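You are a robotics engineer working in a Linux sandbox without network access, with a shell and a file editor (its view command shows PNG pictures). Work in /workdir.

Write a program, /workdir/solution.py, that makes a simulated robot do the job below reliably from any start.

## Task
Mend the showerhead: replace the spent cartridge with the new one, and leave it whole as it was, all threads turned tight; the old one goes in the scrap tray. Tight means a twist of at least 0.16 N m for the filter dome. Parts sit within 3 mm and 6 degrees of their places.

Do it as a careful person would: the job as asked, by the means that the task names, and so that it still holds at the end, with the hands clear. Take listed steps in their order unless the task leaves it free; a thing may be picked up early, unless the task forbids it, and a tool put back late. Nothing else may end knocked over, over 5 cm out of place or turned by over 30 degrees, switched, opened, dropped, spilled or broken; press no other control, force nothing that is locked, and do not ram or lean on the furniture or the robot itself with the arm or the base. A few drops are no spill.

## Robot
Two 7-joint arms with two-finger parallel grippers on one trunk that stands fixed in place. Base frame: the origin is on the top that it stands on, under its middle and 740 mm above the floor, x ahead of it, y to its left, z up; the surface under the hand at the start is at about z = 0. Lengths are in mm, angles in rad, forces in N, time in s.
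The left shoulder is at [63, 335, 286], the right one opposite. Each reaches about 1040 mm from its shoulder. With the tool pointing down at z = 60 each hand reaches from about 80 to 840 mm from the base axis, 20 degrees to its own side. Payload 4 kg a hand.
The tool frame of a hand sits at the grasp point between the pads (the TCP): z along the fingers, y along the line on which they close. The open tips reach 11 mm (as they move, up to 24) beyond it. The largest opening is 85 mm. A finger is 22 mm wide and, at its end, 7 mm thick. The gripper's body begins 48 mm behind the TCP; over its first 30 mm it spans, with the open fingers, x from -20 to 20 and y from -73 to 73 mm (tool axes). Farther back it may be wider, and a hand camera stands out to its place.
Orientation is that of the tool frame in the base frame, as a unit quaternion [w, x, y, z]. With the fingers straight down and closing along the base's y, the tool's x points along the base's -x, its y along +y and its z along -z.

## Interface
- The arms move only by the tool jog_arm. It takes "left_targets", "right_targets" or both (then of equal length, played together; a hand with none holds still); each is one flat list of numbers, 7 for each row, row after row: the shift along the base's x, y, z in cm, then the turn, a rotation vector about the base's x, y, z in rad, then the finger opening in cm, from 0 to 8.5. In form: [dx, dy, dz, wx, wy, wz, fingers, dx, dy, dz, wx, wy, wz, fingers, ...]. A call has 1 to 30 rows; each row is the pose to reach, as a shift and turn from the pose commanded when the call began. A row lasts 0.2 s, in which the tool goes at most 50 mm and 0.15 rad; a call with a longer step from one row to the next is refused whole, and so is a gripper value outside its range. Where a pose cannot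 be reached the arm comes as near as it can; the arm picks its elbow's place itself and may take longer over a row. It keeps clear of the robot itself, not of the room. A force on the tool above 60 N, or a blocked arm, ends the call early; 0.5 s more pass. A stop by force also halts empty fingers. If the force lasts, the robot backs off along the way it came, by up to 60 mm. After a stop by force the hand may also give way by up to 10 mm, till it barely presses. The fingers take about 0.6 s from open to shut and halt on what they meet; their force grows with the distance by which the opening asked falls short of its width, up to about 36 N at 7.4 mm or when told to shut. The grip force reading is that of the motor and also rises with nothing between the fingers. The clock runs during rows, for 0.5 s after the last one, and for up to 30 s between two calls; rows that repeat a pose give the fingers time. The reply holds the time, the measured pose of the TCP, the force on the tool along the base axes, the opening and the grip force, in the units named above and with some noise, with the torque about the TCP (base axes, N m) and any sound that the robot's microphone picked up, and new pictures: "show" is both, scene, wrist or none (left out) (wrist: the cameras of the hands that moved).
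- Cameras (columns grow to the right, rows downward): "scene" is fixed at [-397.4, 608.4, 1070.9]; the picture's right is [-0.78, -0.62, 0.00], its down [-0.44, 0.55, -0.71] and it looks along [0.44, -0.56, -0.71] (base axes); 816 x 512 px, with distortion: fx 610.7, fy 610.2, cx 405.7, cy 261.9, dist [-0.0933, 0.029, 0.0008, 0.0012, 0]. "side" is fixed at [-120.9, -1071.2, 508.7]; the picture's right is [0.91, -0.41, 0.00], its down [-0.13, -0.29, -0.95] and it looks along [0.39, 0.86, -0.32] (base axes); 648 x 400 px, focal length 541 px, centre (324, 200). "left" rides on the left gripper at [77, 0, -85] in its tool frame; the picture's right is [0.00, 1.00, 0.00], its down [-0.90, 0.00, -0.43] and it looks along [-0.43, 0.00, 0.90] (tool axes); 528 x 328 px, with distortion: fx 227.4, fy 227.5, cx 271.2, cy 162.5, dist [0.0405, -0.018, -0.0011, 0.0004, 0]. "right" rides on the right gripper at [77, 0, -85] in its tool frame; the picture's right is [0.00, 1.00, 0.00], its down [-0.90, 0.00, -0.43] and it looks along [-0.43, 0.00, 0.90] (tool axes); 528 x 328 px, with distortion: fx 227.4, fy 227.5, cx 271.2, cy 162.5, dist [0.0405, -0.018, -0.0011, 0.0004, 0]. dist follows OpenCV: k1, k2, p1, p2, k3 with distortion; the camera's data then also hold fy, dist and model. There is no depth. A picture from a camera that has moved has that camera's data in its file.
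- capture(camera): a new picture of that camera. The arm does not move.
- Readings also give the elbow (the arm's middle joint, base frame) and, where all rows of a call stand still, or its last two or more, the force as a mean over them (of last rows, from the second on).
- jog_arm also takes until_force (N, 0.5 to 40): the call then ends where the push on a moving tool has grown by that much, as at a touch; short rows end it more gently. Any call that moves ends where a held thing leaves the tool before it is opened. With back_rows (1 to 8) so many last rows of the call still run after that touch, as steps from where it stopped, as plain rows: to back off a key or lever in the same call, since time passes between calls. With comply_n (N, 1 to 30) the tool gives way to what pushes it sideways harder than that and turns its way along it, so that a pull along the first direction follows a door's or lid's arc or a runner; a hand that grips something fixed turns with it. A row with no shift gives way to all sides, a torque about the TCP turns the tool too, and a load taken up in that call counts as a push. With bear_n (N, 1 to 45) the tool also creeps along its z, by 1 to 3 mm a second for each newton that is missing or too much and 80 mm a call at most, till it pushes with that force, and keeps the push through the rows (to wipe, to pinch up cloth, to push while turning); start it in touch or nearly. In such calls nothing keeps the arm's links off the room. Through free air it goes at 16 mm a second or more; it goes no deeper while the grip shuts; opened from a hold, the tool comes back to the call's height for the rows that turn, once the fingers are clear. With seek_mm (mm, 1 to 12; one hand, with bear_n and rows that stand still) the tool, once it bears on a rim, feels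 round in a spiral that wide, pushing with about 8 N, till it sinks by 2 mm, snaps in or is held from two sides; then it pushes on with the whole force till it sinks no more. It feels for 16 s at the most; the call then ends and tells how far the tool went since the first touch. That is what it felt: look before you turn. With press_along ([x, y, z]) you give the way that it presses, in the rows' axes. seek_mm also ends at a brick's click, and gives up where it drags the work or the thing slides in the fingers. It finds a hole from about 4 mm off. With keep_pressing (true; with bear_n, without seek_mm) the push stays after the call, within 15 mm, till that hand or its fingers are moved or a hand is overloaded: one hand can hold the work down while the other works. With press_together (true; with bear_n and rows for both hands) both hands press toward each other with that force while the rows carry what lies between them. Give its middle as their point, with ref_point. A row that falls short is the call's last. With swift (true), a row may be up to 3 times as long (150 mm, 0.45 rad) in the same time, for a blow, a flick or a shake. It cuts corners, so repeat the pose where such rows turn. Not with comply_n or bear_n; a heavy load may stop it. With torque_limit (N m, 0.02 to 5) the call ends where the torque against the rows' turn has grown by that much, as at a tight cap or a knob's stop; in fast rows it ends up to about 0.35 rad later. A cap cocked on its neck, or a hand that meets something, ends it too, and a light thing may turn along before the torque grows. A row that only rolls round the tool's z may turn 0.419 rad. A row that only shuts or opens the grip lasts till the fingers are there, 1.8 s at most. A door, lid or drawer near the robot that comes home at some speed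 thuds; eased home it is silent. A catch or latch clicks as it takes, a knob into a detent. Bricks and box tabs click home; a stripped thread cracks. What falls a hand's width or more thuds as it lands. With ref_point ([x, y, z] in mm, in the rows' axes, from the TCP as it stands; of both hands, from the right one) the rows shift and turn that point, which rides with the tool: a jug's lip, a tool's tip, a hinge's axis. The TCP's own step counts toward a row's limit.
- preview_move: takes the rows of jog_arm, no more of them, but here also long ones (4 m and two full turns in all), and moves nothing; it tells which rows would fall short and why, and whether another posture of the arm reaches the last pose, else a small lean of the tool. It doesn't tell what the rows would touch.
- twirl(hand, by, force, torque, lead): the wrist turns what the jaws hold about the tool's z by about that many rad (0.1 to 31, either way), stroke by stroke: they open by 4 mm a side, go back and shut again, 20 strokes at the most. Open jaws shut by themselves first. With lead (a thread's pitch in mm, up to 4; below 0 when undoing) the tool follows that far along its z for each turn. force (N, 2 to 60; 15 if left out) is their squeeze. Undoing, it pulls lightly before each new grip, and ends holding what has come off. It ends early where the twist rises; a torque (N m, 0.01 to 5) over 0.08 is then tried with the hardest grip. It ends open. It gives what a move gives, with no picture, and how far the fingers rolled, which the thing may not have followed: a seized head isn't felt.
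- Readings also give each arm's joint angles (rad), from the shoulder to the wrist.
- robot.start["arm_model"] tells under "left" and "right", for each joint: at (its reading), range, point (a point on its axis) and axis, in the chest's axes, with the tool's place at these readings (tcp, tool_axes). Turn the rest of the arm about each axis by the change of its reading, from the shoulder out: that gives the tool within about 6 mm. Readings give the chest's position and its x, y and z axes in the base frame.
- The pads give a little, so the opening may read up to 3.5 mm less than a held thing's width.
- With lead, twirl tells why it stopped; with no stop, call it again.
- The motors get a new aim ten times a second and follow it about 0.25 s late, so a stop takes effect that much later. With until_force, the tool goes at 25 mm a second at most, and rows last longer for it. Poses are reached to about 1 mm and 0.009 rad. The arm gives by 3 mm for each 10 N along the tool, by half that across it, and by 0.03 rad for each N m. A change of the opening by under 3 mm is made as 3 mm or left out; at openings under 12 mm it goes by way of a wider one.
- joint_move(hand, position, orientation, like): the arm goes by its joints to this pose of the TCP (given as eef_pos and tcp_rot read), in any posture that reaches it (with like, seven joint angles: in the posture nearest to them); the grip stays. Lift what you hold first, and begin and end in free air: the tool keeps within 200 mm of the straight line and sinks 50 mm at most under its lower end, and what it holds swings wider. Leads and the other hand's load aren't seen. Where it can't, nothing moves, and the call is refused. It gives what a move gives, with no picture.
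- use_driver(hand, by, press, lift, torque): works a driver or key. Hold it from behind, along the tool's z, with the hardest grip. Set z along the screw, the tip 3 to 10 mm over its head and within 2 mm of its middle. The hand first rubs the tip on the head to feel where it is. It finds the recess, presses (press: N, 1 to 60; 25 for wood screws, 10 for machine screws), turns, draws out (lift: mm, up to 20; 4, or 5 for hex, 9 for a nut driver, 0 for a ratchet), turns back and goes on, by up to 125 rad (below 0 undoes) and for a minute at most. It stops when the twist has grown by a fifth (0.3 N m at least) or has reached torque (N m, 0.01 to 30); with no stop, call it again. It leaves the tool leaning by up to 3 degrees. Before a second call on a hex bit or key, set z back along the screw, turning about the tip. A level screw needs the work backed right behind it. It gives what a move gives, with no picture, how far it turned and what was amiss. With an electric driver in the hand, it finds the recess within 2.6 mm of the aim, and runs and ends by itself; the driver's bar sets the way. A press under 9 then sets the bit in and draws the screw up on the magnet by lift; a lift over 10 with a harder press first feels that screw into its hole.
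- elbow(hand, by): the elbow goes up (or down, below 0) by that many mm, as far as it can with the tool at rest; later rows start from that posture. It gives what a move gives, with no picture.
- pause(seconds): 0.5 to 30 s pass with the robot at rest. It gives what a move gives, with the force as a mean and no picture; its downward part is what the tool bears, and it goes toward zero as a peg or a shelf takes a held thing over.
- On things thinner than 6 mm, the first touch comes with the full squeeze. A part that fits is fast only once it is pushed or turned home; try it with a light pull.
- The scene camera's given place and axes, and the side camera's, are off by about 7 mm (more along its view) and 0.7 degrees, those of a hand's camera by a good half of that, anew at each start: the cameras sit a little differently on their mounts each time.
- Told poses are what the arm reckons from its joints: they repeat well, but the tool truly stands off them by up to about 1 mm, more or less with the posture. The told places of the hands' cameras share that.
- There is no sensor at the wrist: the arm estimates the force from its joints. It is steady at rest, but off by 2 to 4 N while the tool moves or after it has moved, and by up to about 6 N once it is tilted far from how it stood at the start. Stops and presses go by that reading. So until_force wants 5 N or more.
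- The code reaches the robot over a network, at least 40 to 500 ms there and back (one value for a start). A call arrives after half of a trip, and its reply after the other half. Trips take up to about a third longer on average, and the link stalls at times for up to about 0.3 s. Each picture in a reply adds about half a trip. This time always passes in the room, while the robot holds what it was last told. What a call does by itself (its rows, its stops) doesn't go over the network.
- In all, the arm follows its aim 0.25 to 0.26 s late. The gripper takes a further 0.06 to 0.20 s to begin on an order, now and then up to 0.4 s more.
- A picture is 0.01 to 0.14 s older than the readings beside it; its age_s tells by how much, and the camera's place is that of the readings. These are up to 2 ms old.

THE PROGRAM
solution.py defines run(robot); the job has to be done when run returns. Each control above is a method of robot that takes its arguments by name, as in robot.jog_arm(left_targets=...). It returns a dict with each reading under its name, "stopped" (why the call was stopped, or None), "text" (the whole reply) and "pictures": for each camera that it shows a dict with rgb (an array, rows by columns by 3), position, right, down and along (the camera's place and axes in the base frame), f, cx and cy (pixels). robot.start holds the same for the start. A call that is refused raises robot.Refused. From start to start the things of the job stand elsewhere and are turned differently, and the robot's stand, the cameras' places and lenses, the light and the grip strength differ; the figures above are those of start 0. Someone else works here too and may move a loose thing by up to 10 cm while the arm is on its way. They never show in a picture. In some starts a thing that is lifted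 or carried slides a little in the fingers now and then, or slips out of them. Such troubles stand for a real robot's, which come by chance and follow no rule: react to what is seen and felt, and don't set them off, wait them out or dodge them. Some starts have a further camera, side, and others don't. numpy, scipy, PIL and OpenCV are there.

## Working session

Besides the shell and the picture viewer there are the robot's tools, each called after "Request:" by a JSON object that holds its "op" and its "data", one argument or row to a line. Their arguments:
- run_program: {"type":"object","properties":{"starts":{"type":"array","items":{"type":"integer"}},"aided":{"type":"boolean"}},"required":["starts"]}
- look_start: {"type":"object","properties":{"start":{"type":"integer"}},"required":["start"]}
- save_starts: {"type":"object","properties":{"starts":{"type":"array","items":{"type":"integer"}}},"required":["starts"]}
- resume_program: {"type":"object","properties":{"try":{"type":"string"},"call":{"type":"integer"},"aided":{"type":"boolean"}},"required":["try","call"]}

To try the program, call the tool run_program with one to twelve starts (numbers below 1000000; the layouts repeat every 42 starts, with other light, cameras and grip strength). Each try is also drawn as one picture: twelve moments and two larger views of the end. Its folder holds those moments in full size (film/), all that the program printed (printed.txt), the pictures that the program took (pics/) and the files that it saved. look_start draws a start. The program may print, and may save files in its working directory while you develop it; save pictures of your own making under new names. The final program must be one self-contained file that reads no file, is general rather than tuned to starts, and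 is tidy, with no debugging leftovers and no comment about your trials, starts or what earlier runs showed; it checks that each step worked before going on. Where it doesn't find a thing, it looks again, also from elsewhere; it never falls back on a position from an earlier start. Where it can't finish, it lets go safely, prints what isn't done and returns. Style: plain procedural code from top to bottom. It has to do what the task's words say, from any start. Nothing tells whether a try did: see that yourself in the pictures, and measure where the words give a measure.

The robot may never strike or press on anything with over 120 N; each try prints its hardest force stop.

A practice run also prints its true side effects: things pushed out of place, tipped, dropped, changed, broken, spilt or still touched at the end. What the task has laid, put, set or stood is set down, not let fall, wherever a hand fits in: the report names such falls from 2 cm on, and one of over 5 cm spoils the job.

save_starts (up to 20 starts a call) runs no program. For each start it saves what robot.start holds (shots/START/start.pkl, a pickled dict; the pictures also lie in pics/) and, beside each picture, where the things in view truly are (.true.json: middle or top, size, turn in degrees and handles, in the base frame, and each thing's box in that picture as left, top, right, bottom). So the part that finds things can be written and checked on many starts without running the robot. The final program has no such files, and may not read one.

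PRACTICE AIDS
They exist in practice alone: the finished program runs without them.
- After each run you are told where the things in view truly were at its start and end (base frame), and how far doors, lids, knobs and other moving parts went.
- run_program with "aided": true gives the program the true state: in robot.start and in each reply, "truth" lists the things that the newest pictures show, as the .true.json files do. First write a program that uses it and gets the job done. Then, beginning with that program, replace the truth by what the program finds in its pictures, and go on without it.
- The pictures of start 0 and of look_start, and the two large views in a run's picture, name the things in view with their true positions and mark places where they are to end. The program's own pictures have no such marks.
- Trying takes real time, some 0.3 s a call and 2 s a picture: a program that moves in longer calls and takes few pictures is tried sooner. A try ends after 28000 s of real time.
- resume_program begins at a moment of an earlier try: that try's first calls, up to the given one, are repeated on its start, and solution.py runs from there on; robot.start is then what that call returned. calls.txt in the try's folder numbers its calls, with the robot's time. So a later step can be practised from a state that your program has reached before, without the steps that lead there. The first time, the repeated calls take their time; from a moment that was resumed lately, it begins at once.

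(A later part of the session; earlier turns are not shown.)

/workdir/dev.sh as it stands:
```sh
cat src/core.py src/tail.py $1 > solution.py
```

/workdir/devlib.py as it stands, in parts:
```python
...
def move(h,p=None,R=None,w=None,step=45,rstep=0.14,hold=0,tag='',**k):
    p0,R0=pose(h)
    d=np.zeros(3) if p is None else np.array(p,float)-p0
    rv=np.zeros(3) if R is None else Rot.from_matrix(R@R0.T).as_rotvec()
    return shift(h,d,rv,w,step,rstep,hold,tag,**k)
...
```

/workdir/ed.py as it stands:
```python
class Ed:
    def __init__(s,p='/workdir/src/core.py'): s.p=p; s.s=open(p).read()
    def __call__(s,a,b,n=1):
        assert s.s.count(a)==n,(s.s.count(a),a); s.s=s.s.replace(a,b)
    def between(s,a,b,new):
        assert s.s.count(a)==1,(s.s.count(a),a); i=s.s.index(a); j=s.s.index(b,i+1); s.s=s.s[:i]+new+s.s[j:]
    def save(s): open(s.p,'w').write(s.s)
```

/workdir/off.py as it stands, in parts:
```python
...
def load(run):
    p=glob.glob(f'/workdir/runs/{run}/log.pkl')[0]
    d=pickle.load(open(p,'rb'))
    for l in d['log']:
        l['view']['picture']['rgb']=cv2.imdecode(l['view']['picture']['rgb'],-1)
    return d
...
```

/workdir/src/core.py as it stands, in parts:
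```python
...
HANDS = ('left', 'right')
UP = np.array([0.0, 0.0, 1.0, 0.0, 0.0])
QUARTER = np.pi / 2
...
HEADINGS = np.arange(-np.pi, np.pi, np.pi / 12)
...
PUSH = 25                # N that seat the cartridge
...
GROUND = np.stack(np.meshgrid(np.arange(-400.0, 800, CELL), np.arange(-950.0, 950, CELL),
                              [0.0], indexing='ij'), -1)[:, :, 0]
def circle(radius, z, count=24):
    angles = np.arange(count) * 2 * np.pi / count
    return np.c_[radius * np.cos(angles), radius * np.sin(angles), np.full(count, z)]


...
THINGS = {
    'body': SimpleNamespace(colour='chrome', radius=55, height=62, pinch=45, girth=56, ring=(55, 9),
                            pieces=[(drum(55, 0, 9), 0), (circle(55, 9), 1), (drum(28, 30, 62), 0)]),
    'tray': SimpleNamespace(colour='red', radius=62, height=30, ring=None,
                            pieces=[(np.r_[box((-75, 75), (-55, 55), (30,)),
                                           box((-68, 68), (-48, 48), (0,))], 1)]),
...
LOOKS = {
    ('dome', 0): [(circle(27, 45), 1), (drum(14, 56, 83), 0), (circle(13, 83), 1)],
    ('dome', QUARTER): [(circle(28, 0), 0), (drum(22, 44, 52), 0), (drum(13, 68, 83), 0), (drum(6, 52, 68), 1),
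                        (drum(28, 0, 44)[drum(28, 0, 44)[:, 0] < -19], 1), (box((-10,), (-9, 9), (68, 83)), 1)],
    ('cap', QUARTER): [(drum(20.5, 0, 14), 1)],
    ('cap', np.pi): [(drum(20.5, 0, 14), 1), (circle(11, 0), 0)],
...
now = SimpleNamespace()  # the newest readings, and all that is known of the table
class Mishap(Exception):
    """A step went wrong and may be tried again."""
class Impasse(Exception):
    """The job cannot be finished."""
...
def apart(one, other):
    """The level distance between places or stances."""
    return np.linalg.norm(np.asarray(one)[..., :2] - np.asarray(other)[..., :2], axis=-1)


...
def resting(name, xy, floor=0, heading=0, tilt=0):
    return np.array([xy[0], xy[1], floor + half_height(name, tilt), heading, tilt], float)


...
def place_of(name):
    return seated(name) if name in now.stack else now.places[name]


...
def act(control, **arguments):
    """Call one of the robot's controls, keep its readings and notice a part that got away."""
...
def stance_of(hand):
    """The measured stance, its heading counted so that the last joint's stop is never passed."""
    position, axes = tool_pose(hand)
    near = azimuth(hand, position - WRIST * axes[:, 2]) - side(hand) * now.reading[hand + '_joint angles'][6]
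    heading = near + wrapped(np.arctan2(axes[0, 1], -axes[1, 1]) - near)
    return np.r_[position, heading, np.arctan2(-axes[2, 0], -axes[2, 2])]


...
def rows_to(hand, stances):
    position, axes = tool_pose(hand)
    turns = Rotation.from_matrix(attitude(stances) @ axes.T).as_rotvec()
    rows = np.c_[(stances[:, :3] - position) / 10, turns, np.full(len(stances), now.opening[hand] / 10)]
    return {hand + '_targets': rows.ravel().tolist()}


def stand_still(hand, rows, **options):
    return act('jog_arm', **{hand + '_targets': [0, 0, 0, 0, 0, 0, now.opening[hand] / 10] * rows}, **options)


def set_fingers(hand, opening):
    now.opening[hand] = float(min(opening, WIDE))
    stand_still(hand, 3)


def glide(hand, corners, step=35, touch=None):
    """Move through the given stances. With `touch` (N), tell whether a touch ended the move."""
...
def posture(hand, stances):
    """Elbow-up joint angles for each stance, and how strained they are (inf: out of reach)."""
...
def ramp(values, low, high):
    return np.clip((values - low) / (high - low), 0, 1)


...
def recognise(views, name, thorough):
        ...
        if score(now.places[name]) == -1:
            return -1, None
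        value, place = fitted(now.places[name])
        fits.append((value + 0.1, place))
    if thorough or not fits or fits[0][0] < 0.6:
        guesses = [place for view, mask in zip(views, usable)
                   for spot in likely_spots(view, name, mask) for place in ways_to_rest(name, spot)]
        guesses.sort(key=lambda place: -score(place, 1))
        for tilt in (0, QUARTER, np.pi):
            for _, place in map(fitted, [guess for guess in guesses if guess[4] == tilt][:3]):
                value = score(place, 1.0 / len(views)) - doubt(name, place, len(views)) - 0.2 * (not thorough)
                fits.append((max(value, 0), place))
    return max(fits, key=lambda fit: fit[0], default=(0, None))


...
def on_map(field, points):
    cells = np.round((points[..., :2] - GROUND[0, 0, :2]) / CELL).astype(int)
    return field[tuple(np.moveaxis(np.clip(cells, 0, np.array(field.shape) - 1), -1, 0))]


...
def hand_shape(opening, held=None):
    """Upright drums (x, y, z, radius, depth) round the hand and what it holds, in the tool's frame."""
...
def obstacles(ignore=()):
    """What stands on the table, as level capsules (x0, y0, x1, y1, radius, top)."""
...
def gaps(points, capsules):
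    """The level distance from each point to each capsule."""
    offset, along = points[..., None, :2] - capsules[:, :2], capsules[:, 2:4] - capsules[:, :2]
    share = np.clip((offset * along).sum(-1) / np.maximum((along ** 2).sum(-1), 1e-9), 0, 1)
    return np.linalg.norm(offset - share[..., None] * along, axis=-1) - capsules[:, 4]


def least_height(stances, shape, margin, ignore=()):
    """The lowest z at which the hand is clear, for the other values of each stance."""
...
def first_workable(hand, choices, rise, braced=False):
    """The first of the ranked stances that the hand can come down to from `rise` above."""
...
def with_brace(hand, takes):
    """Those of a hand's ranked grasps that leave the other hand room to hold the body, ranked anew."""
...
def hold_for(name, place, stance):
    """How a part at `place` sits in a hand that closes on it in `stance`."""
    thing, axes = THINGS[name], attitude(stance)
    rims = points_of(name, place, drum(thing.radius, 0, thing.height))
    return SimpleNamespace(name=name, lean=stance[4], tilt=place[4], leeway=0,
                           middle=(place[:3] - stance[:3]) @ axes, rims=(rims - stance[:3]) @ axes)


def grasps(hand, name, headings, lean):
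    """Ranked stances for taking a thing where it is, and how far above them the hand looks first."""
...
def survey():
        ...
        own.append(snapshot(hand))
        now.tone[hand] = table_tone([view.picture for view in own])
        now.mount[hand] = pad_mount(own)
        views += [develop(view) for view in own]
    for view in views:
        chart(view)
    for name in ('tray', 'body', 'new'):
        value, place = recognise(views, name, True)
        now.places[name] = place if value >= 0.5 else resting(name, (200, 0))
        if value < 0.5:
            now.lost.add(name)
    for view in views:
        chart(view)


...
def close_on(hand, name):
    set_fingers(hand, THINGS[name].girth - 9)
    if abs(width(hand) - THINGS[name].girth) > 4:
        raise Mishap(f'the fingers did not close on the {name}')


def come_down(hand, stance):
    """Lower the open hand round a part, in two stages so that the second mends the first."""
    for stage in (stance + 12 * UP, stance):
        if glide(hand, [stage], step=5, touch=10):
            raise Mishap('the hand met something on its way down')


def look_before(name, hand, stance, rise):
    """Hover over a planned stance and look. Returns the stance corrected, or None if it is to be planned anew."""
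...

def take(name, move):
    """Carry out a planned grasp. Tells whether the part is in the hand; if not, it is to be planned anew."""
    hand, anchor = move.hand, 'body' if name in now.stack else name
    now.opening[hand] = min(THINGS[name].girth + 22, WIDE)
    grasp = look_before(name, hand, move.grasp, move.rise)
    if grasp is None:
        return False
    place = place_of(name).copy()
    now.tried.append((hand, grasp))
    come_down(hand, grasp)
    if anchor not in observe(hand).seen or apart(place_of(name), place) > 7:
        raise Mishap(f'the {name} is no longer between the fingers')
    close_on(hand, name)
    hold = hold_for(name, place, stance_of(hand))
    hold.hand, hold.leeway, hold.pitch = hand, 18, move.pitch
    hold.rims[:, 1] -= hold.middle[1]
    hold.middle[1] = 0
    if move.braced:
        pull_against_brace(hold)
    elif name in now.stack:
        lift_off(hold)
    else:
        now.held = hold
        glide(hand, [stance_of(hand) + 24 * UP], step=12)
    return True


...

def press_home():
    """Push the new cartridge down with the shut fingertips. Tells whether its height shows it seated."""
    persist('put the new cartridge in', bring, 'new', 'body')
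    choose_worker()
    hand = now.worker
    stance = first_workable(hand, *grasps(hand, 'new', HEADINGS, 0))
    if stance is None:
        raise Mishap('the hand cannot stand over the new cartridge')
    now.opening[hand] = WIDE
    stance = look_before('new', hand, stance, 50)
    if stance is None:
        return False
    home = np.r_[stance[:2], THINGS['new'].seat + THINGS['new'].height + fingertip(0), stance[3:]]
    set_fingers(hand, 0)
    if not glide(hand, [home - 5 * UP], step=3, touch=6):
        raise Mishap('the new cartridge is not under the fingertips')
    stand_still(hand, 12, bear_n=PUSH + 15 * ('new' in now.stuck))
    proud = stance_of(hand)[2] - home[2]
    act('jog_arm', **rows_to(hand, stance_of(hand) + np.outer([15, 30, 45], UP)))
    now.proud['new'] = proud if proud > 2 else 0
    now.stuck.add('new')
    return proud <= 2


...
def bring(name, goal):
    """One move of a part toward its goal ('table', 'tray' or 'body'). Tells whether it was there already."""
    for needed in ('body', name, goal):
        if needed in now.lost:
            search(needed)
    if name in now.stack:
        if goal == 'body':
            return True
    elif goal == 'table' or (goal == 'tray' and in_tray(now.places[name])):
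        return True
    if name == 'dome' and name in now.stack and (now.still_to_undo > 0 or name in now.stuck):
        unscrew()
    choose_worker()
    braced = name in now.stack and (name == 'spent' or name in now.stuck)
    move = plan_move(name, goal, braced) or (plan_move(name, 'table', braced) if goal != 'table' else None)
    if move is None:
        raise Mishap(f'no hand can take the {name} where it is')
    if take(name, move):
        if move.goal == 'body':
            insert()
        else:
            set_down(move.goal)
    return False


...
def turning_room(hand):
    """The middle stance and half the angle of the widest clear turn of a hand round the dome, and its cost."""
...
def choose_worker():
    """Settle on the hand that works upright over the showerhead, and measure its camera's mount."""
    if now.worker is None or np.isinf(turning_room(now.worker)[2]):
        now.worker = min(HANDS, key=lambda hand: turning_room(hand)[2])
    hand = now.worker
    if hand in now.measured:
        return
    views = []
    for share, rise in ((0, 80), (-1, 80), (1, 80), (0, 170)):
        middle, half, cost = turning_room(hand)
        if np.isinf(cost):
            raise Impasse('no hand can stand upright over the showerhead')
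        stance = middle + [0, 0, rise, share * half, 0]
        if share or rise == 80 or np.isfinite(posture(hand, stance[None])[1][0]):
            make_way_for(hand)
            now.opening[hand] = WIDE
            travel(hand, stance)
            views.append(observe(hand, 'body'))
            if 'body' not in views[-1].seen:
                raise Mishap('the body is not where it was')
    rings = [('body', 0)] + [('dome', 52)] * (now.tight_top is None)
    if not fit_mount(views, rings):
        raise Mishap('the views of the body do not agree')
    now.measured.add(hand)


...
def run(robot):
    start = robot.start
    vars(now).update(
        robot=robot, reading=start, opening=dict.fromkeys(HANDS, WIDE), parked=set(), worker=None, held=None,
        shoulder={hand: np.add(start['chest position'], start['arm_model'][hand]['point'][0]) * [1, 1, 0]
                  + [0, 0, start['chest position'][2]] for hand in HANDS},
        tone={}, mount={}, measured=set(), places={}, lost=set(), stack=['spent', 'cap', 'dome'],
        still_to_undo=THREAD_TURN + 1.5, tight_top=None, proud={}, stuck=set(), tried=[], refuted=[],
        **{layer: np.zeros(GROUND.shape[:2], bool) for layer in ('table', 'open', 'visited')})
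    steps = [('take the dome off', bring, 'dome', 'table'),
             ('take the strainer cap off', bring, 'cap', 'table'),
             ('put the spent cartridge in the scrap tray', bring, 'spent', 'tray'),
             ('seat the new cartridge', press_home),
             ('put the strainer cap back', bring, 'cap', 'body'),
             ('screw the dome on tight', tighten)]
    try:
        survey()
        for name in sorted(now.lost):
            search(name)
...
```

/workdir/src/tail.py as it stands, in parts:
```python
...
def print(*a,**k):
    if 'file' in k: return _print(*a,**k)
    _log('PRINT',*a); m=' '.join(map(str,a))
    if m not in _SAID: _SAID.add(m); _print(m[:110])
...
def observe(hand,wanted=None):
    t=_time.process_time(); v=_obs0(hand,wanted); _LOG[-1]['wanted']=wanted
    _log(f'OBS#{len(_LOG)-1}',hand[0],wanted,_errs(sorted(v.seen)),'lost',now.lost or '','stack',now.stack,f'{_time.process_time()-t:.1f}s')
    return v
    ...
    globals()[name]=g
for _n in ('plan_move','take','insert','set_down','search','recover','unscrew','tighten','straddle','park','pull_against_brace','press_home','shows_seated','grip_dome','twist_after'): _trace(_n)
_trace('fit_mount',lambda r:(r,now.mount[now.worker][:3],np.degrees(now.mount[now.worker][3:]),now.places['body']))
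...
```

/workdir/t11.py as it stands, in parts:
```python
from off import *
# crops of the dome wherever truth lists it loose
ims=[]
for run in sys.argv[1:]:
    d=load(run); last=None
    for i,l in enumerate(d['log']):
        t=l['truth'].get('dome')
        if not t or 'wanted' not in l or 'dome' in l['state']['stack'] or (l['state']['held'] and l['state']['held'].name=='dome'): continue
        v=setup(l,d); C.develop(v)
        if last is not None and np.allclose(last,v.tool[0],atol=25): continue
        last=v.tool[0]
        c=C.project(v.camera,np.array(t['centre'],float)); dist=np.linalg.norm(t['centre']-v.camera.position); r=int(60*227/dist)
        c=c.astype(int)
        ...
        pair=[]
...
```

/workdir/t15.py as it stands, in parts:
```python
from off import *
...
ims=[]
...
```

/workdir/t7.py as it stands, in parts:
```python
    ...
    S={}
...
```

View /workdir/v/a.png

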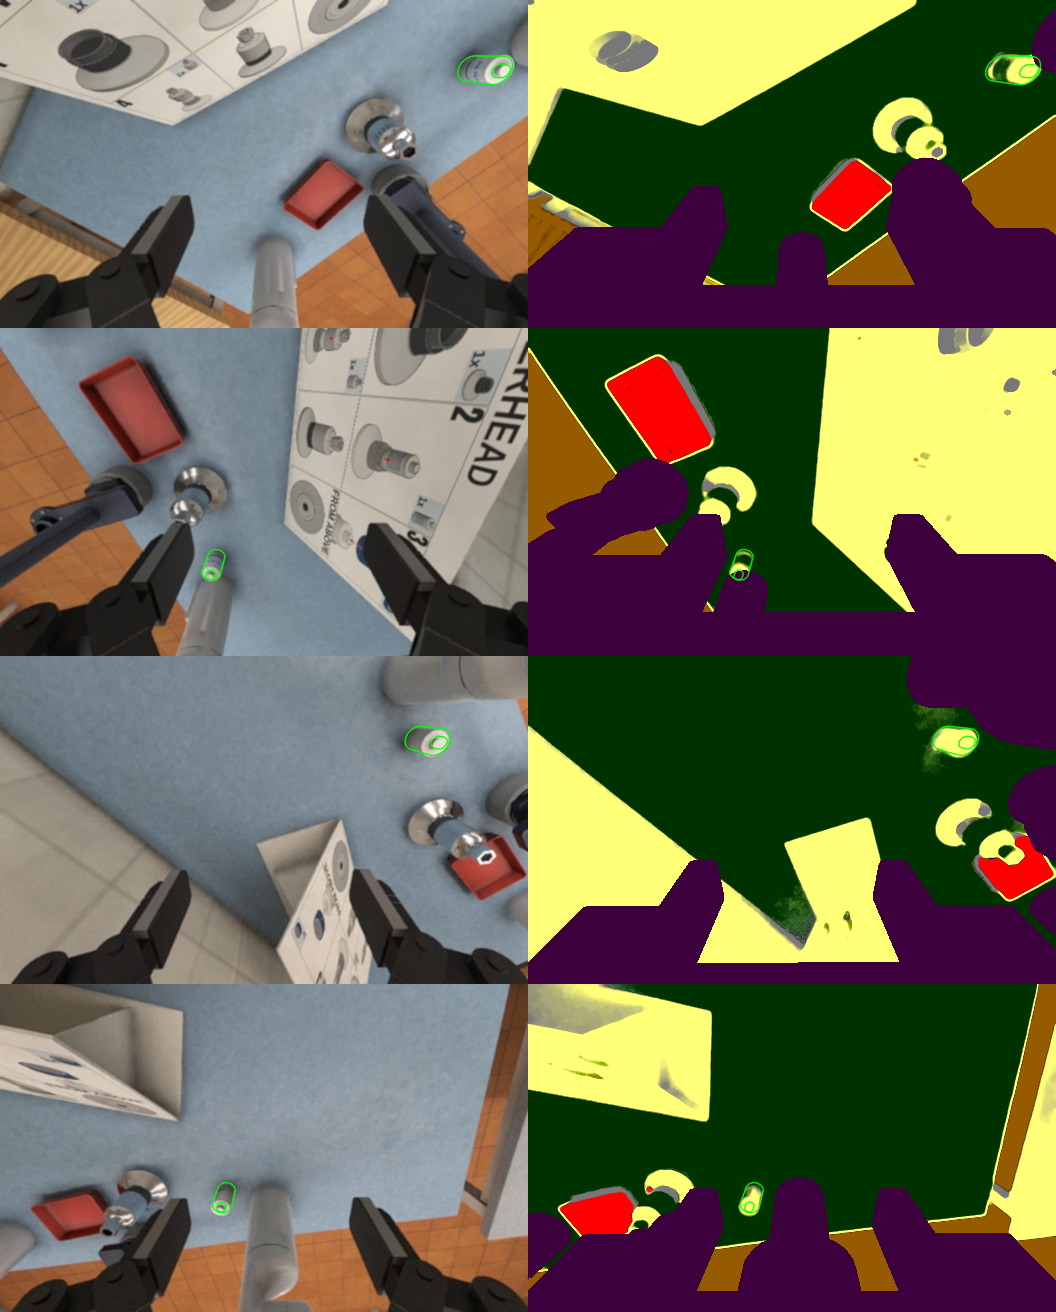

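```bash
cd /workdir && python - <<'E'
from ed import Ed
rep=Ed()
rep("""        for tilt in (0, QUARTER, np.pi):
            for _, place in map(fitted, [guess for guess in guesses if guess[4] == tilt][:3]):
""","""        for tilt, count in ((0, 3 * len(views)), (QUARTER, 4), (np.pi, 2)):
            for _, place in map(fitted, [guess for guess in guesses if guess[4] == tilt][:count]):
""")
rep("now.places[name] = place if value >= 0.5 else resting(name, (200, 0))","now.places[name] = place if value >= 0.5 else resting(name, now.places.get('body', (200, 0)))")

# ---- sliding the body
rep('''def press_home():''','''def awkwardness():
    """How hard it is for the hands to do what is left to do on the showerhead where it stands."""
    cost = min(turning_room(hand)[2] for hand in HANDS)
    if np.isfinite(cost) and ('spent' in now.stack or now.stuck):
        name = now.stack[0]
        cost += min([cost for hand in HANDS for lean in (0, -0.55, 0.55)
                     for cost, _ in with_brace(hand, grasps(hand, name, HEADINGS[::2], lean)[0])], default=np.inf)
    return cost


def shift_body():
    """Slide the showerhead a little way along the table, to where the hands have more room."""
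    home, options = now.places['body'].copy(), []
    for shift in np.concatenate([circle(distance, 0, 12) for distance in (45, 90, 150)]):
        line = home[:3] + np.outer(np.linspace(0, 1, 12), shift)
        room = np.minimum(gaps(line, obstacles(['body'])).min(1), on_map(now.to_edge, line)) - THINGS['body'].radius
        if room[1:].min() >= min(room[0], 10) and room[-1] > 15:
            now.places['body'] = home + np.r_[shift, 0, 0]
            options.append((awkwardness() + np.linalg.norm(shift) / 40 + 3 * ramp(-room[-1], -80, -15), shift))
    now.places['body'] = home
    for _, shift in sorted((option for option in options if np.isfinite(option[0])), key=lambda option: option[0]):
        slide = np.outer(np.linspace(0, 1, 8), np.r_[shift, 0, 0])
        for lean, hand in [(lean, hand) for lean in (0, -0.4, 0.4, -0.8, 0.8) for hand in HANDS]:
            takes, rise = grasps(hand, 'body', HEADINGS, lean)
            takes = [(cost, stance) for cost, stance in takes
                     if np.isfinite(posture(hand, np.r_[stance + slide, stance + slide + rise * UP])[1]).all()
                     and (least_height(stance + slide, hand_shape(78), 4, ['body']) <= stance[2]).all()]
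            grasp = first_workable(hand, takes, rise)
            if grasp is not None:
                if close_round('body', hand, grasp, rise) is not None:
                    try:
                        glide(hand, [stance_of(hand) + slide[-1]], step=8)
                    finally:
                        now.places['body'][:2] += stance_of(hand)[:2] - grasp[:2]
                    set_fingers(hand, 78)
                    glide(hand, [stance_of(hand) + rise * UP], step=20)
                return
    raise Impasse('the hands have no room to work on the showerhead')


def press_home():''')
rep.between('def take(name, move):','    hold = hold_for(name, place, stance_of(hand))','''def close_round(name, hand, grasp, rise):
    """Look, come down and close on a thing. Returns its place, or None if the grasp is to be planned anew."""
    anchor = 'body' if name in now.stack else name
    now.opening[hand] = THINGS[name].girth + 22
    grasp = look_before(name, hand, grasp, rise)
    if grasp is None:
        return None
    place = place_of(name).copy()
    now.tried.append((hand, grasp))
    come_down(hand, grasp)
    if anchor not in observe(hand).seen or apart(place_of(name), place) > 7:
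        raise Mishap(f'the {name} is no longer between the fingers')
    close_on(hand, name)
    return place


def take(name, move):
    """Carry out a planned grasp. Tells whether the part is in the hand; if not, it is to be planned anew."""
    hand = move.hand
    place = close_round(name, hand, move.grasp, move.rise)
    if place is None:
        return False
''')
rep("""    if move is None:
        raise Mishap(f'no hand can take the {name} where it is')
    if take(name, move):
""","""    if move is None and (name in now.stack or apart(now.places[name], now.places['body']) < 150):
        shift_body()
    elif move is None:
        now.lost.add(name)
        raise Mishap(f'no hand can take the {name} where it is')
    elif take(name, move):
""")
rep("""        if np.isinf(cost):
            raise Impasse('no hand can stand upright over the showerhead')
""","""        if np.isinf(cost):
            shift_body()
            raise Mishap('no hand could stand upright over the showerhead')
""")
rep("""    if hand in now.measured:
        return
    views = []
""","""    if hand in now.measured and np.isfinite(turning_room(hand)[2]):
        return
    views = []
""")
rep("""        **{layer: np.zeros(GROUND.shape[:2], bool) for layer in ('table', 'open', 'visited')})
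""","""        **{layer: np.zeros(GROUND.shape[:2], bool)
           for layer in ('table', 'open', 'visited', 'top', 'to_unknown', 'to_wall', 'to_edge')})
""")
rep.save()
t=Ed('src/tail.py'); t("'grip_dome','twist_after'","'shift_body','twist_after'"); t.save()
E
python t7.py | awk '{printf "%s %s %s %s %s ; ", substr($1,10), $4, $9, $14, $15} END {print ""}'
cat > t8.py <<'E'
from off import *
import time
S=pickle.load(open('states.pkl','rb'))
for run,st in S.items():
    vars(now).update(st); now.stack=['spent']; C.stance_of=lambda h:np.zeros(5); t=time.time()
    print(run[9:],now.places['body'][:2].round(),'turn %.1f'%min(C.turning_room(h)[2] for h in C.HANDS),'awk %.1f'%C.awkwardness(),'%.1fs'%(time.time()-t),end=' | ')
E
python t8.py
```

```text
52 0.92 0.85 0.76 e3 ; 42 0.95 e2 e2 t0 ; 43 0.96 0.95 0.84 e3 ; 44 0.91 0.91 0.77 e7 ; 45 0.98 0.95 0.91 e2 ; 46 0.96 0.90 0.89 e1 ; 47 0.89 0.89 0.72 e0 ; 48 0.92 0.96 0.81 e1 ; 49 0.94 0.79 0.76 e2 ; 50 1.00 0.90 0.84 e3 ; 51 1.03 0.96 0.82 e1 ; 54 0.92 0.77 0.75 e3 ; 53 0.93 0.92 0.80 e3 ; 55 0.97 0.91 0.78 e2 ; 56 1.01 0.91 0.71 e4 ; 57 1.02 0.93 0.76 e3 ; 58 1.04 0.96 0.82 e2 ; 59 1.06 0.92 0.91 e2 ; 60 0.83 0.86 0.62 e1 ; 61 1.01 0.85 0.89 e2 ; 62 0.98 1.00 0.88 e1 ; 63 0.93 0.92 0.83 e3 ; 64 0.96 0.91 0.81 e1 ; 65 1.00 0.79 0.70 e5 ; 
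52 [204.  -0.] turn 1.4 awk 6.7 0.2s | 42 [ 248. -139.] turn 1.4 awk 8.2 0.2s | 43 [ 234. -345.] turn 3.0 awk 8.4 0.1s | 44 [177.  32.] turn 1.3 awk 7.1 0.2s | 45 [ 117. -132.] turn 1.3 awk 7.1 0.1s | 46 [190. -28.] turn 1.3 awk 6.6 0.1s | 47 [147. -48.] turn 2.0 awk inf 0.1s | 48 [ 246. -113.] turn 1.3 awk 7.6 0.2s | 49 [328. 246.] turn 1.6 awk 7.1 0.2s | 50 [181. -28.] turn 1.3 awk 7.6 0.2s | 51 [ 183. -238.] turn 1.5 awk 7.3 0.1s | 54 [   0. -179.] turn 1.7 awk 11.0 0.1s | 53 [132.  93.] turn 1.3 awk 7.1 0.2s | 55 [224. 301.] turn 1.9 awk 7.7 0.1s | 56 [296. 303.] turn 2.2 awk 7.6 0.1s | 57 [231.  40.] turn 1.3 awk 6.8 0.2s | 58 [222.  -8.] turn 1.3 awk 6.9 0.2s | 59 [ 102. -148.] turn 1.3 awk 7.3 0.1s | 60 [145. -49.] turn 2.1 awk 10.8 0.1s | 61 [194. 332.] turn 2.4 awk 8.8 0.1s | 62 [224. -43.] turn 1.4 awk 7.4 0.2s | 63 [ 221. -244.] turn 1.5 awk 7.3 0.1s | 64 [203. -57.] turn 1.3 awk 6.6 0.2s | 65 [ 26. 174.] turn 1.9 awk 7.7 0.1s | 
```

```bash
cd /workdir && python - <<'E'
from ed import Ed
rep=Ed()
rep("""    stand_still(hand, 12, bear_n=PUSH + 15 * ('new' in now.stuck))
    proud = stance_of(hand)[2] - home[2]
    act('jog_arm', **rows_to(hand, stance_of(hand) + np.outer([15, 30, 45], UP)))
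    now.proud['new'] = proud if proud > 2 else 0
    now.stuck.add('new')
    return proud <= 2
""","""    for push in (25, 45):
        stand_still(hand, 12, bear_n=push)
        proud = stance_of(hand)[2] - home[2]
        if proud <= 2:
            break
    act('jog_arm', **rows_to(hand, stance_of(hand) + np.outer([15, 30, 45], UP)))
    now.proud['new'] = proud if proud > 2 else 0
    return proud <= 2
""")
rep("PUSH = 25                # N that seat the cartridge\n","")
rep("""    if np.isfinite(cost) and ('spent' in now.stack or now.stuck):
        name = now.stack[0]
        cost += min([cost for hand in HANDS for lean in (0, -0.55, 0.55)
                     for cost, _ in with_brace(hand, grasps(hand, name, HEADINGS[::2], lean)[0])], default=np.inf)
""","""    if np.isfinite(cost) and now.stack == ['spent']:
        cost += min([extra for hand in HANDS for lean in (0, -0.55, 0.55)
                     for extra, _ in with_brace(hand, grasps(hand, 'spent', HEADINGS[::2], lean)[0])], default=np.inf)
""")
rep.save()
E
sh dev.sh
```

```text
(no output)
```

Request:
{"op": "run_program", "data": {
  "starts": [47,48,66,67,68,69,70,71,72,73,74,75],
  "aided": true
}}

```text
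start 47: the program ran to its end; ended at 646 s after 412 calls; force stops 0; side effects: none; picture: runs/025_start47/film.png
truly, at the start (base frame, mm): showerhead body middle [145.0, -49.0, 31.0], turned -35.0 degrees; new cartridge middle [41.0, -173.0, 33.0], turned 108.0 degrees; filter dome middle [145.0, -49.0, 94.0], turned -35.0 degrees; shower scrap top [77.0, 165.0, 4.0], turned -71.0 degrees; leaflet middle [373.0, -67.0, 133.0], turned -85.0 degrees
truly, at the end (base frame, mm): showerhead body middle [116.0, -116.0, 31.0], turned -30.0 degrees; new cartridge middle [41.0, -173.0, 33.0], turned 108.0 degrees; strainer cap middle [360.0, 270.0, 7.0], turned -20.0 degrees; filter dome middle [180.0, -230.0, 42.0], turned -112.0 degrees; spent cartridge middle [116.0, -116.0, 61.0], turned -30.0 degrees; shower scrap top [77.0, 165.0, 4.0], turned -71.0 degrees
Stopped: could not put the spent cartridge in the scrap tray. Not done: put the spent cartridge in the scrap t

start 48: the program ran to its end; ended at 597 s after 285 calls; force stops 0; side effects: none; picture: runs/025_start48/film.png
truly, at the start (base frame, mm): showerhead body middle [247.0, -112.0, 31.0], turned -73.0 degrees; new cartridge middle [162.0, -258.0, 33.0], turned 161.0 degrees; filter dome middle [247.0, -112.0, 94.0], turned -73.0 degrees; shower scrap top [133.0, 139.0, 4.0], turned -76.0 degrees; leaflet middle [498.0, -230.0, 133.0], turned -101.0 degrees
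truly, at the end (base frame, mm): showerhead body middle [249.0, -114.0, 31.0], turned -76.0 degrees; new cartridge middle [249.0, -114.0, 61.0], turned 158.0 degrees; filter dome middle [249.0, -114.0, 94.0], turned 25.0 degrees; spent cartridge middle [133.0, 137.0, 37.0], turned -13.0 degrees; shower scrap top [133.0, 139.0, 4.0], turned -76.0 degrees
The showerhead is mended.

start 66: the program ran to its end; ended at 8 s after 6 calls; force stops 0; side effects: none; picture: runs/025_start66/film.png
truly, at the start (base frame, mm): showerhead body middle [97.0, -172.0, 31.0], turned -69.0 degrees; new cartridge middle [245.0, -1.0, 33.0], turned 71.0 degrees; filter dome middle [97.0, -172.0, 94.0], turned -69.0 degrees; shower scrap top [74.0, 183.0, 4.0], turned -87.0 degrees; leaflet middle [440.0, -37.0, 133.0], turned -99.0 degrees
truly, at the end (base frame, mm): showerhead body middle [97.0, -172.0, 31.0], turned -69.0 degrees; new cartridge middle [245.0, -1.0, 33.0], turned 71.0 degrees; filter dome middle [97.0, -172.0, 94.0], turned -69.0 degrees; shower scrap top [74.0, 183.0, 4.0], turned -87.0 degrees; leaflet middle [440.0, -37.0, 133.0], turned -99.0 degrees
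Stopped: the left arm fell short: out of reach. Not done: take the dome off; take the strainer cap off; put th
there is no room to park the left arm

start 67: the program ran to its end; ended at 607 s after 357 calls; force stops 0; side effects: none; picture: runs/025_start67/film.png
truly, at the start (base frame, mm): showerhead body middle [150.0, -98.0, 31.0], turned -58.0 degrees; new cartridge middle [54.0, -232.0, 33.0], turned -90.0 degrees; filter dome middle [150.0, -98.0, 94.0], turned -58.0 degrees; shower scrap top [273.0, 152.0, 4.0], turned -101.0 degrees; leaflet middle [385.0, -227.0, 133.0], turned -101.0 degrees; scrap tray middle [273.0, 152.0, 15.0], turned -101.0 degrees
truly, at the end (base frame, mm): showerhead body middle [152.0, -100.0, 31.0], turned -57.0 degrees; new cartridge middle [152.0, -100.0, 61.0], turned 166.0 degrees; filter dome middle [152.0, -100.0, 94.0], turned 30.0 degrees; spent cartridge middle [274.0, 155.0, 37.0], turned -13.0 degrees; shower scrap top [273.0, 152.0, 4.0], turned -101.0 degrees; leaflet middle [385.0, -227.0, 133.0], turned -101.0 degrees
the right arm fell short: out of reach
The showerhead is mended.

start 68: the program ran to its end; ended at 556 s after 314 calls; force stops 0; side effects: none; picture: runs/025_start68/film.png
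truly, at the start (base frame, mm): showerhead body middle [160.0, -47.0, 31.0], turned -16.0 degrees; new cartridge middle [230.0, -238.0, 33.0], turned 9.0 degrees; filter dome middle [160.0, -47.0, 94.0], turned -16.0 degrees; shower scrap top [253.0, 222.0, 4.0], turned -76.0 degrees; leaflet middle [502.0, 6.0, 133.0], turned -86.0 degrees; scrap tray middle [253.0, 222.0, 15.0], turned -76.0 degrees
truly, at the end (base frame, mm): showerhead body middle [163.0, -52.0, 31.0], turned -49.0 degrees; new cartridge middle [163.0, -52.0, 61.0], turned -24.0 degrees; filter dome middle [163.0, -52.0, 94.0], turned 54.0 degrees; spent cartridge middle [256.0, 217.0, 37.0], turned 45.0 degrees; shower scrap top [254.0, 222.0, 4.0], turned -76.0 degrees; scrap tray middle [254.0, 222.0, 15.0], turned -76.0 degrees
The showerhead is mended.

start 69: the program ran to its end; ended at 523 s after 297 calls; force stops 0; side effects: none; picture: runs/025_start69/film.png
truly, at the start (base frame, mm): showerhead body middle [260.0, -78.0, 31.0], turned -133.0 degrees; new cartridge middle [223.0, -331.0, 33.0], turned -141.0 degrees; filter dome middle [260.0, -78.0, 94.0], turned -133.0 degrees; shower scrap top [144.0, 154.0, 4.0], turned -89.0 degrees; leaflet middle [477.0, -76.0, 133.0], turned -89.0 degrees
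truly, at the end (base frame, mm): showerhead body middle [262.0, -81.0, 31.0], turned -135.0 degrees; new cartridge middle [262.0, -81.0, 61.0], turned -143.0 degrees; filter dome middle [262.0, -81.0, 94.0], turned -63.0 degrees; spent cartridge middle [146.0, 152.0, 37.0], turned 93.0 degrees; shower scrap top [144.0, 154.0, 4.0], turned -89.0 degrees
The showerhead is mended.

start 70: the program ran to its end; ended at 478 s after 288 calls; force stops 0; side effects: none; picture: runs/025_start70/film.png
truly, at the start (base frame, mm): showerhead body middle [211.0, -147.0, 31.0], turned -139.0 degrees; new cartridge middle [213.0, -23.0, 33.0], turned -160.0 degrees; filter dome middle [211.0, -147.0, 94.0], turned -139.0 degrees; shower scrap top [93.0, 158.0, 4.0], turned -96.0 degrees; leaflet middle [451.0, 8.0, 133.0], turned -87.0 degrees
truly, at the end (base frame, mm): showerhead body middle [216.0, -149.0, 31.0], turned -152.0 degrees; new cartridge middle [216.0, -149.0, 61.0], turned -173.0 degrees; filter dome middle [216.0, -149.0, 94.0], turned -47.0 degrees; spent cartridge middle [93.0, 156.0, 37.0], turned -12.0 degrees; shower scrap top [93.0, 158.0, 4.0], turned -96.0 degrees
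The showerhead is mended.

start 71: the program ran to its end; ended at 578 s after 355 calls; force stops 0; side effects: none; picture: runs/025_start71/film.png
truly, at the start (base frame, mm): showerhead body middle [243.0, 49.0, 31.0], turned -142.0 degrees; new cartridge middle [50.0, -151.0, 33.0], turned 83.0 degrees; filter dome middle [243.0, 49.0, 94.0], turned -142.0 degrees; shower scrap top [219.0, 238.0, 4.0], turned -102.0 degrees; leaflet middle [504.0, -86.0, 133.0], turned -101.0 degrees; scrap tray middle [219.0, 238.0, 15.0], turned -102.0 degrees
truly, at the end (base frame, mm): showerhead body middle [233.0, 84.0, 31.0], turned -164.0 degrees; new cartridge middle [233.0, 84.0, 61.0], turned 137.0 degrees; strainer cap middle [229.0, 142.0, 18.0], turned -134.0 degrees; filter dome middle [233.0, 84.0, 94.0], turned -51.0 degrees; spent cartridge middle [217.0, 238.0, 37.0], turned -158.0 degrees; shower scrap top [219.0, 239.0, 4.0], turned -101.0 degrees
the body is no longer under the hand
the dome came down on something
The showerhead is mended.

start 72: the program ran to its end; ended at 510 s after 285 calls; force stops 0; side effects: none; picture: runs/025_start72/film.png
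truly, at the start (base frame, mm): showerhead body middle [118.0, 155.0, 31.0], turned 84.0 degrees; new cartridge middle [174.0, 314.0, 33.0], turned 156.0 degrees; filter dome middle [118.0, 155.0, 94.0], turned 84.0 degrees; shower scrap top [169.0, -97.0, 4.0], turned 97.0 degrees; scrap tray middle [169.0, -97.0, 15.0], turned 97.0 degrees
truly, at the end (base frame, mm): showerhead body middle [118.0, 157.0, 31.0], turned 85.0 degrees; new cartridge middle [118.0, 157.0, 61.0], turned 171.0 degrees; filter dome middle [118.0, 157.0, 94.0], turned 172.0 degrees; spent cartridge middle [169.0, -95.0, 37.0], turned 10.0 degrees; shower scrap top [169.0, -97.0, 4.0], turned 97.0 degrees
The showerhead is mended.

start 73: the program ran to its end; ended at 763 s after 428 calls; force stops 0; side effects: none; picture: runs/025_start73/film.png
truly, at the start (base frame, mm): showerhead body middle [129.0, -185.0, 31.0], turned -80.0 degrees; new cartridge middle [196.0, -394.0, 33.0], turned -46.0 degrees; filter dome middle [129.0, -185.0, 94.0], turned -80.0 degrees; shower scrap top [189.0, 70.0, 4.0], turned -118.0 degrees; leaflet middle [407.0, -299.0, 133.0], turned -85.0 degrees
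truly, at the end (base frame, mm): showerhead body middle [128.0, -189.0, 31.0], turned -79.0 degrees; new cartridge middle [114.0, -192.0, 81.0], turned -75.0 degrees; strainer cap middle [500.0, 29.0, 7.0], turned -74.0 degrees; filter dome middle [361.0, 29.0, 42.0], turned -144.0 degrees; spent cartridge middle [189.0, 69.0, 37.0], turned 23.0 degrees; shower scrap top [189.0, 70.0, 4.0], turned -118.0 degrees
the cap did not come to rest
the right arm fell short: out of reach
there is no room to park the left arm
the spent did not come to rest
the new slipped out of the fingers
Stopped: could not seat the new cartridge. Not done: seat the new cartridge; put the strainer cap back; screw

start 74: the program ran to its end; ended at 693 s after 393 calls; force stops 0; side effects: none; picture: runs/025_start74/film.png
truly, at the start (base frame, mm): showerhead body middle [54.0, 188.0, 31.0], turned 14.0 degrees; new cartridge middle [249.0, 327.0, 33.0], turned 64.0 degrees; filter dome middle [54.0, 188.0, 94.0], turned 14.0 degrees; shower scrap top [157.0, -76.0, 4.0], turned 63.0 degrees; scrap tray middle [157.0, -76.0, 15.0], turned 63.0 degrees
truly, at the end (base frame, mm): showerhead body middle [51.0, 198.0, 31.0], turned -9.0 degrees; new cartridge middle [51.0, 198.0, 61.0], turned -50.0 degrees; filter dome middle [51.0, 198.0, 94.0], turned 78.0 degrees; spent cartridge middle [157.0, -75.0, 37.0], turned 166.0 degrees; shower scrap top [157.0, -76.0, 4.0], turned 63.0 degrees; scrap tray middle [157.0, -76.0, 15.0], turned 63.0 degrees
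the other hand finds no way to the body
The showerhead is mended.

start 75: the program ran to its end; ended at 645 s after 475 calls; force stops 0; side effects: none; picture: runs/025_start75/film.png
truly, at the start (base frame, mm): showerhead body middle [221.0, -170.0, 31.0], turned -162.0 degrees; new cartridge middle [191.0, -347.0, 33.0], turned 78.0 degrees; filter dome middle [221.0, -170.0, 94.0], turned -162.0 degrees; shower scrap top [149.0, 127.0, 4.0], turned -58.0 degrees; leaflet middle [474.0, -163.0, 133.0], turned -107.0 degrees
truly, at the end (base frame, mm): showerhead body middle [199.0, -87.0, 31.0], turned -160.0 degrees; new cartridge middle [199.0, -87.0, 61.0], turned 79.0 degrees; filter dome middle [199.0, -87.0, 94.0], turned -74.0 degrees; spent cartridge middle [149.0, 127.0, 37.0], turned -162.0 degrees; shower scrap top [149.0, 127.0, 4.0], turned -58.0 degrees
The showerhead is mended.
```

```bash
cd /workdir && cat > lg.sh <<'E'
# lg.sh run t0 t1 [width] : log lines in a time window
awk -v a=$2 -v b=$3 '{t=substr($0,2,6)+0} t>=a && t<=b' runs/$1/log.txt | sed -e 's/  */ /g' -e 's/np.float64//g' -e 's/namespace//' -e "s/{'until_force': /{u/" -e 's/ F \[[^]]*\] Mz [-0-9.]*//' -e 's/, 0.0, 0.0\]/]/g' | grep -v '^\[ *[0-9.]*\] [<>] \(shows_seated$\|park\|pad_m\)' | grep -v '> shows_seated' | cut -c1-${4:-200}
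E
chmod +x lg.sh; cat runs/025_start66/log.txt | cut -c1-420; grep PRINT runs/025_start{67,71,73,74}/log.txt | cut -c9-120; grep -c 'preview failed' runs/025_*/log.txt | tr '\n' ' '; grep -h 'preview failed' runs/025_*/log.txt | sed 's/.*} //' | sed 's/[0-9]\+/N/g' | cut -c1-200 | sort | uniq -c | sort -rn | head
```

```text
[   0.0] > survey
[   1.4]   jog_ l 3  [535.8  -90.8  345.5   -3.14   0.  ] w 85.1 F [-0.1, 0.4, 0.2] Mz 0.01  left hand out of reach, approached as far as the arm can: row 3 (row 3: joint 6 at its end (1 is at the shoulder); short by 15.0 m
[   1.4] PRINT Stopped: the left arm fell short: out of reach. Not done: take the dome off; take the strainer cap off; put the spent cartridge in the scrap tray; seat the new cartridge; put the strainer cap back; screw the dome on tight
[   1.4] > recover
[   3.6]   paus l 0 {'seconds': 1.5} [535.7  -90.8  345.2   -3.14  -0.  ] w 85.1 F [0.1, 0.7, 0.1] Mz 0.02 
[   5.0]   jog_ l 3  [535.7  -90.8  345.2   -3.14  -0.  ] w 85.1 F [0.0, 0.3, 0.1] Mz 0.02 
[   5.8]   jog_ l 1  [535.7  -90.8  345.2   -3.14  -0.  ] w 85.1 F [0.1, 0.5, 0.3] Mz 0.02 
[   7.2]   jog_ r 3  [ 413.8  -595.2   340.7    -3.14    0.  ] w 85.1 F [0.1, 0.0, 0.0] Mz 0.01 
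[   8.1]   jog_ r 1  [ 413.8  -595.2   340.7    -3.14    0.  ] w 85.1 F [0.0, -0.1, -0.1] Mz 0.01 
[   8.1] < recover None 0.0s
[   8.1] > park left
[   8.1] PRINT there is no room to park the left arm
_start67/log.txt:[ 257.8] PRINT the right arm fell short: out of reach
_start67/log.txt:[ 606.6] PRINT The showerhead is mended.
_start71/log.txt:[ 387.0] PRINT the body is no longer under the hand
_start71/log.txt:[ 391.9] PRINT the dome came down on something
_start71/log.txt:[ 395.1] PRINT the dome came down on something
_start71/log.txt:[ 578.0] PRINT The showerhead is mended.
_start73/log.txt:[ 259.7] PRINT the cap did not come to rest
_start73/log.txt:[ 306.9] PRINT the right arm fell short: out of reach
_start73/log.txt:[ 382.7] PRINT there is no room to park the left arm
_start73/log.txt:[ 384.4] PRINT there is no room to park the left arm
_start73/log.txt:[ 386.2] PRINT there is no room to park the left arm
_start73/log.txt:[ 479.5] PRINT the spent did not come to rest
_start73/log.txt:[ 489.1] PRINT the spent did not come to rest
_start73/log.txt:[ 497.0] PRINT the spent did not come to rest
_start73/log.txt:[ 578.0] PRINT the new slipped out of the fingers
_start73/log.txt:[ 602.6] PRINT the new slipped out of the fingers
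_start73/log.txt:[ 752.6] PRINT Stopped: could not seat the new cartridge. Not done: seat the new cartridge; put
_start74/log.txt:[ 305.2] PRINT the other hand finds no way to the body
_start74/log.txt:[ 693.2] PRINT The showerhead is mended.
runs/025_start47/log.txt:37 runs/025_start48/log.txt:1 runs/025_start66/log.txt:0 runs/025_start67/log.txt:26 runs/025_start68/log.txt:2 runs/025_start69/log.txt:0 runs/025_start70/log.txt:0 runs/025_start71/log.txt:4 runs/025_start72/log.txt:0 runs/025_start73/log.txt:18 runs/025_start74/log.txt:13 runs/025_start75/log.txt:62      35 right hand would fall short: row N, N, N, N, N, N (row N: the arm would meet the other arm; short by N.N mm and N.N rad; another posture of the arm reaches the last pose)
     10 left hand would fall short: row N (row N: the arm would meet the robot's body; short by N.N mm and N.N rad; another posture of the arm reaches the last pose)
      9 left hand would fall short: row N (row N: the arm would meet the other arm; short by N.N mm and N.N rad; another posture of the arm reaches the last pose)
      8 left hand would fall short: row N, N, N, N (row N: the arm would meet the robot's body; short by N.N mm and N.N rad; another posture of the arm reaches the last pose)
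      7 right hand would fall short: row N, N, N, N, N, N, N (row N: the arm would meet the other arm; short by N.N mm and N.N rad; another posture of the arm reaches the last pose)
      7 right hand would fall short: row N, N, N, N, N (row N: the arm would meet the other arm; short by N.N mm and N.N rad; another posture of the arm reaches the last pose)
      6 right hand would fall short: row N, N, N, N, N, N (row N: the arm would meet the other arm; short by N.N mm and N.N rad; no clear posture reaches the last pose from here; it does with the tool turned 
      5 right hand would fall short: row N, N, N, N (row N: the arm would meet the robot's body; short by N.N mm and N.N rad; another posture of the arm reaches the last pose)
      4 right hand would fall short: row N, N, N, N, N, N, N (row N: the arm would meet the other arm; short by N.N mm and N.N rad; no clear posture reaches the last pose from here; it does with the tool turn
      4 right hand would fall short: row N, N, N, N, N, N (row N: the arm would meet the robot's body; short by N.N mm and N.N rad; another posture of the arm reaches the last pose)
```

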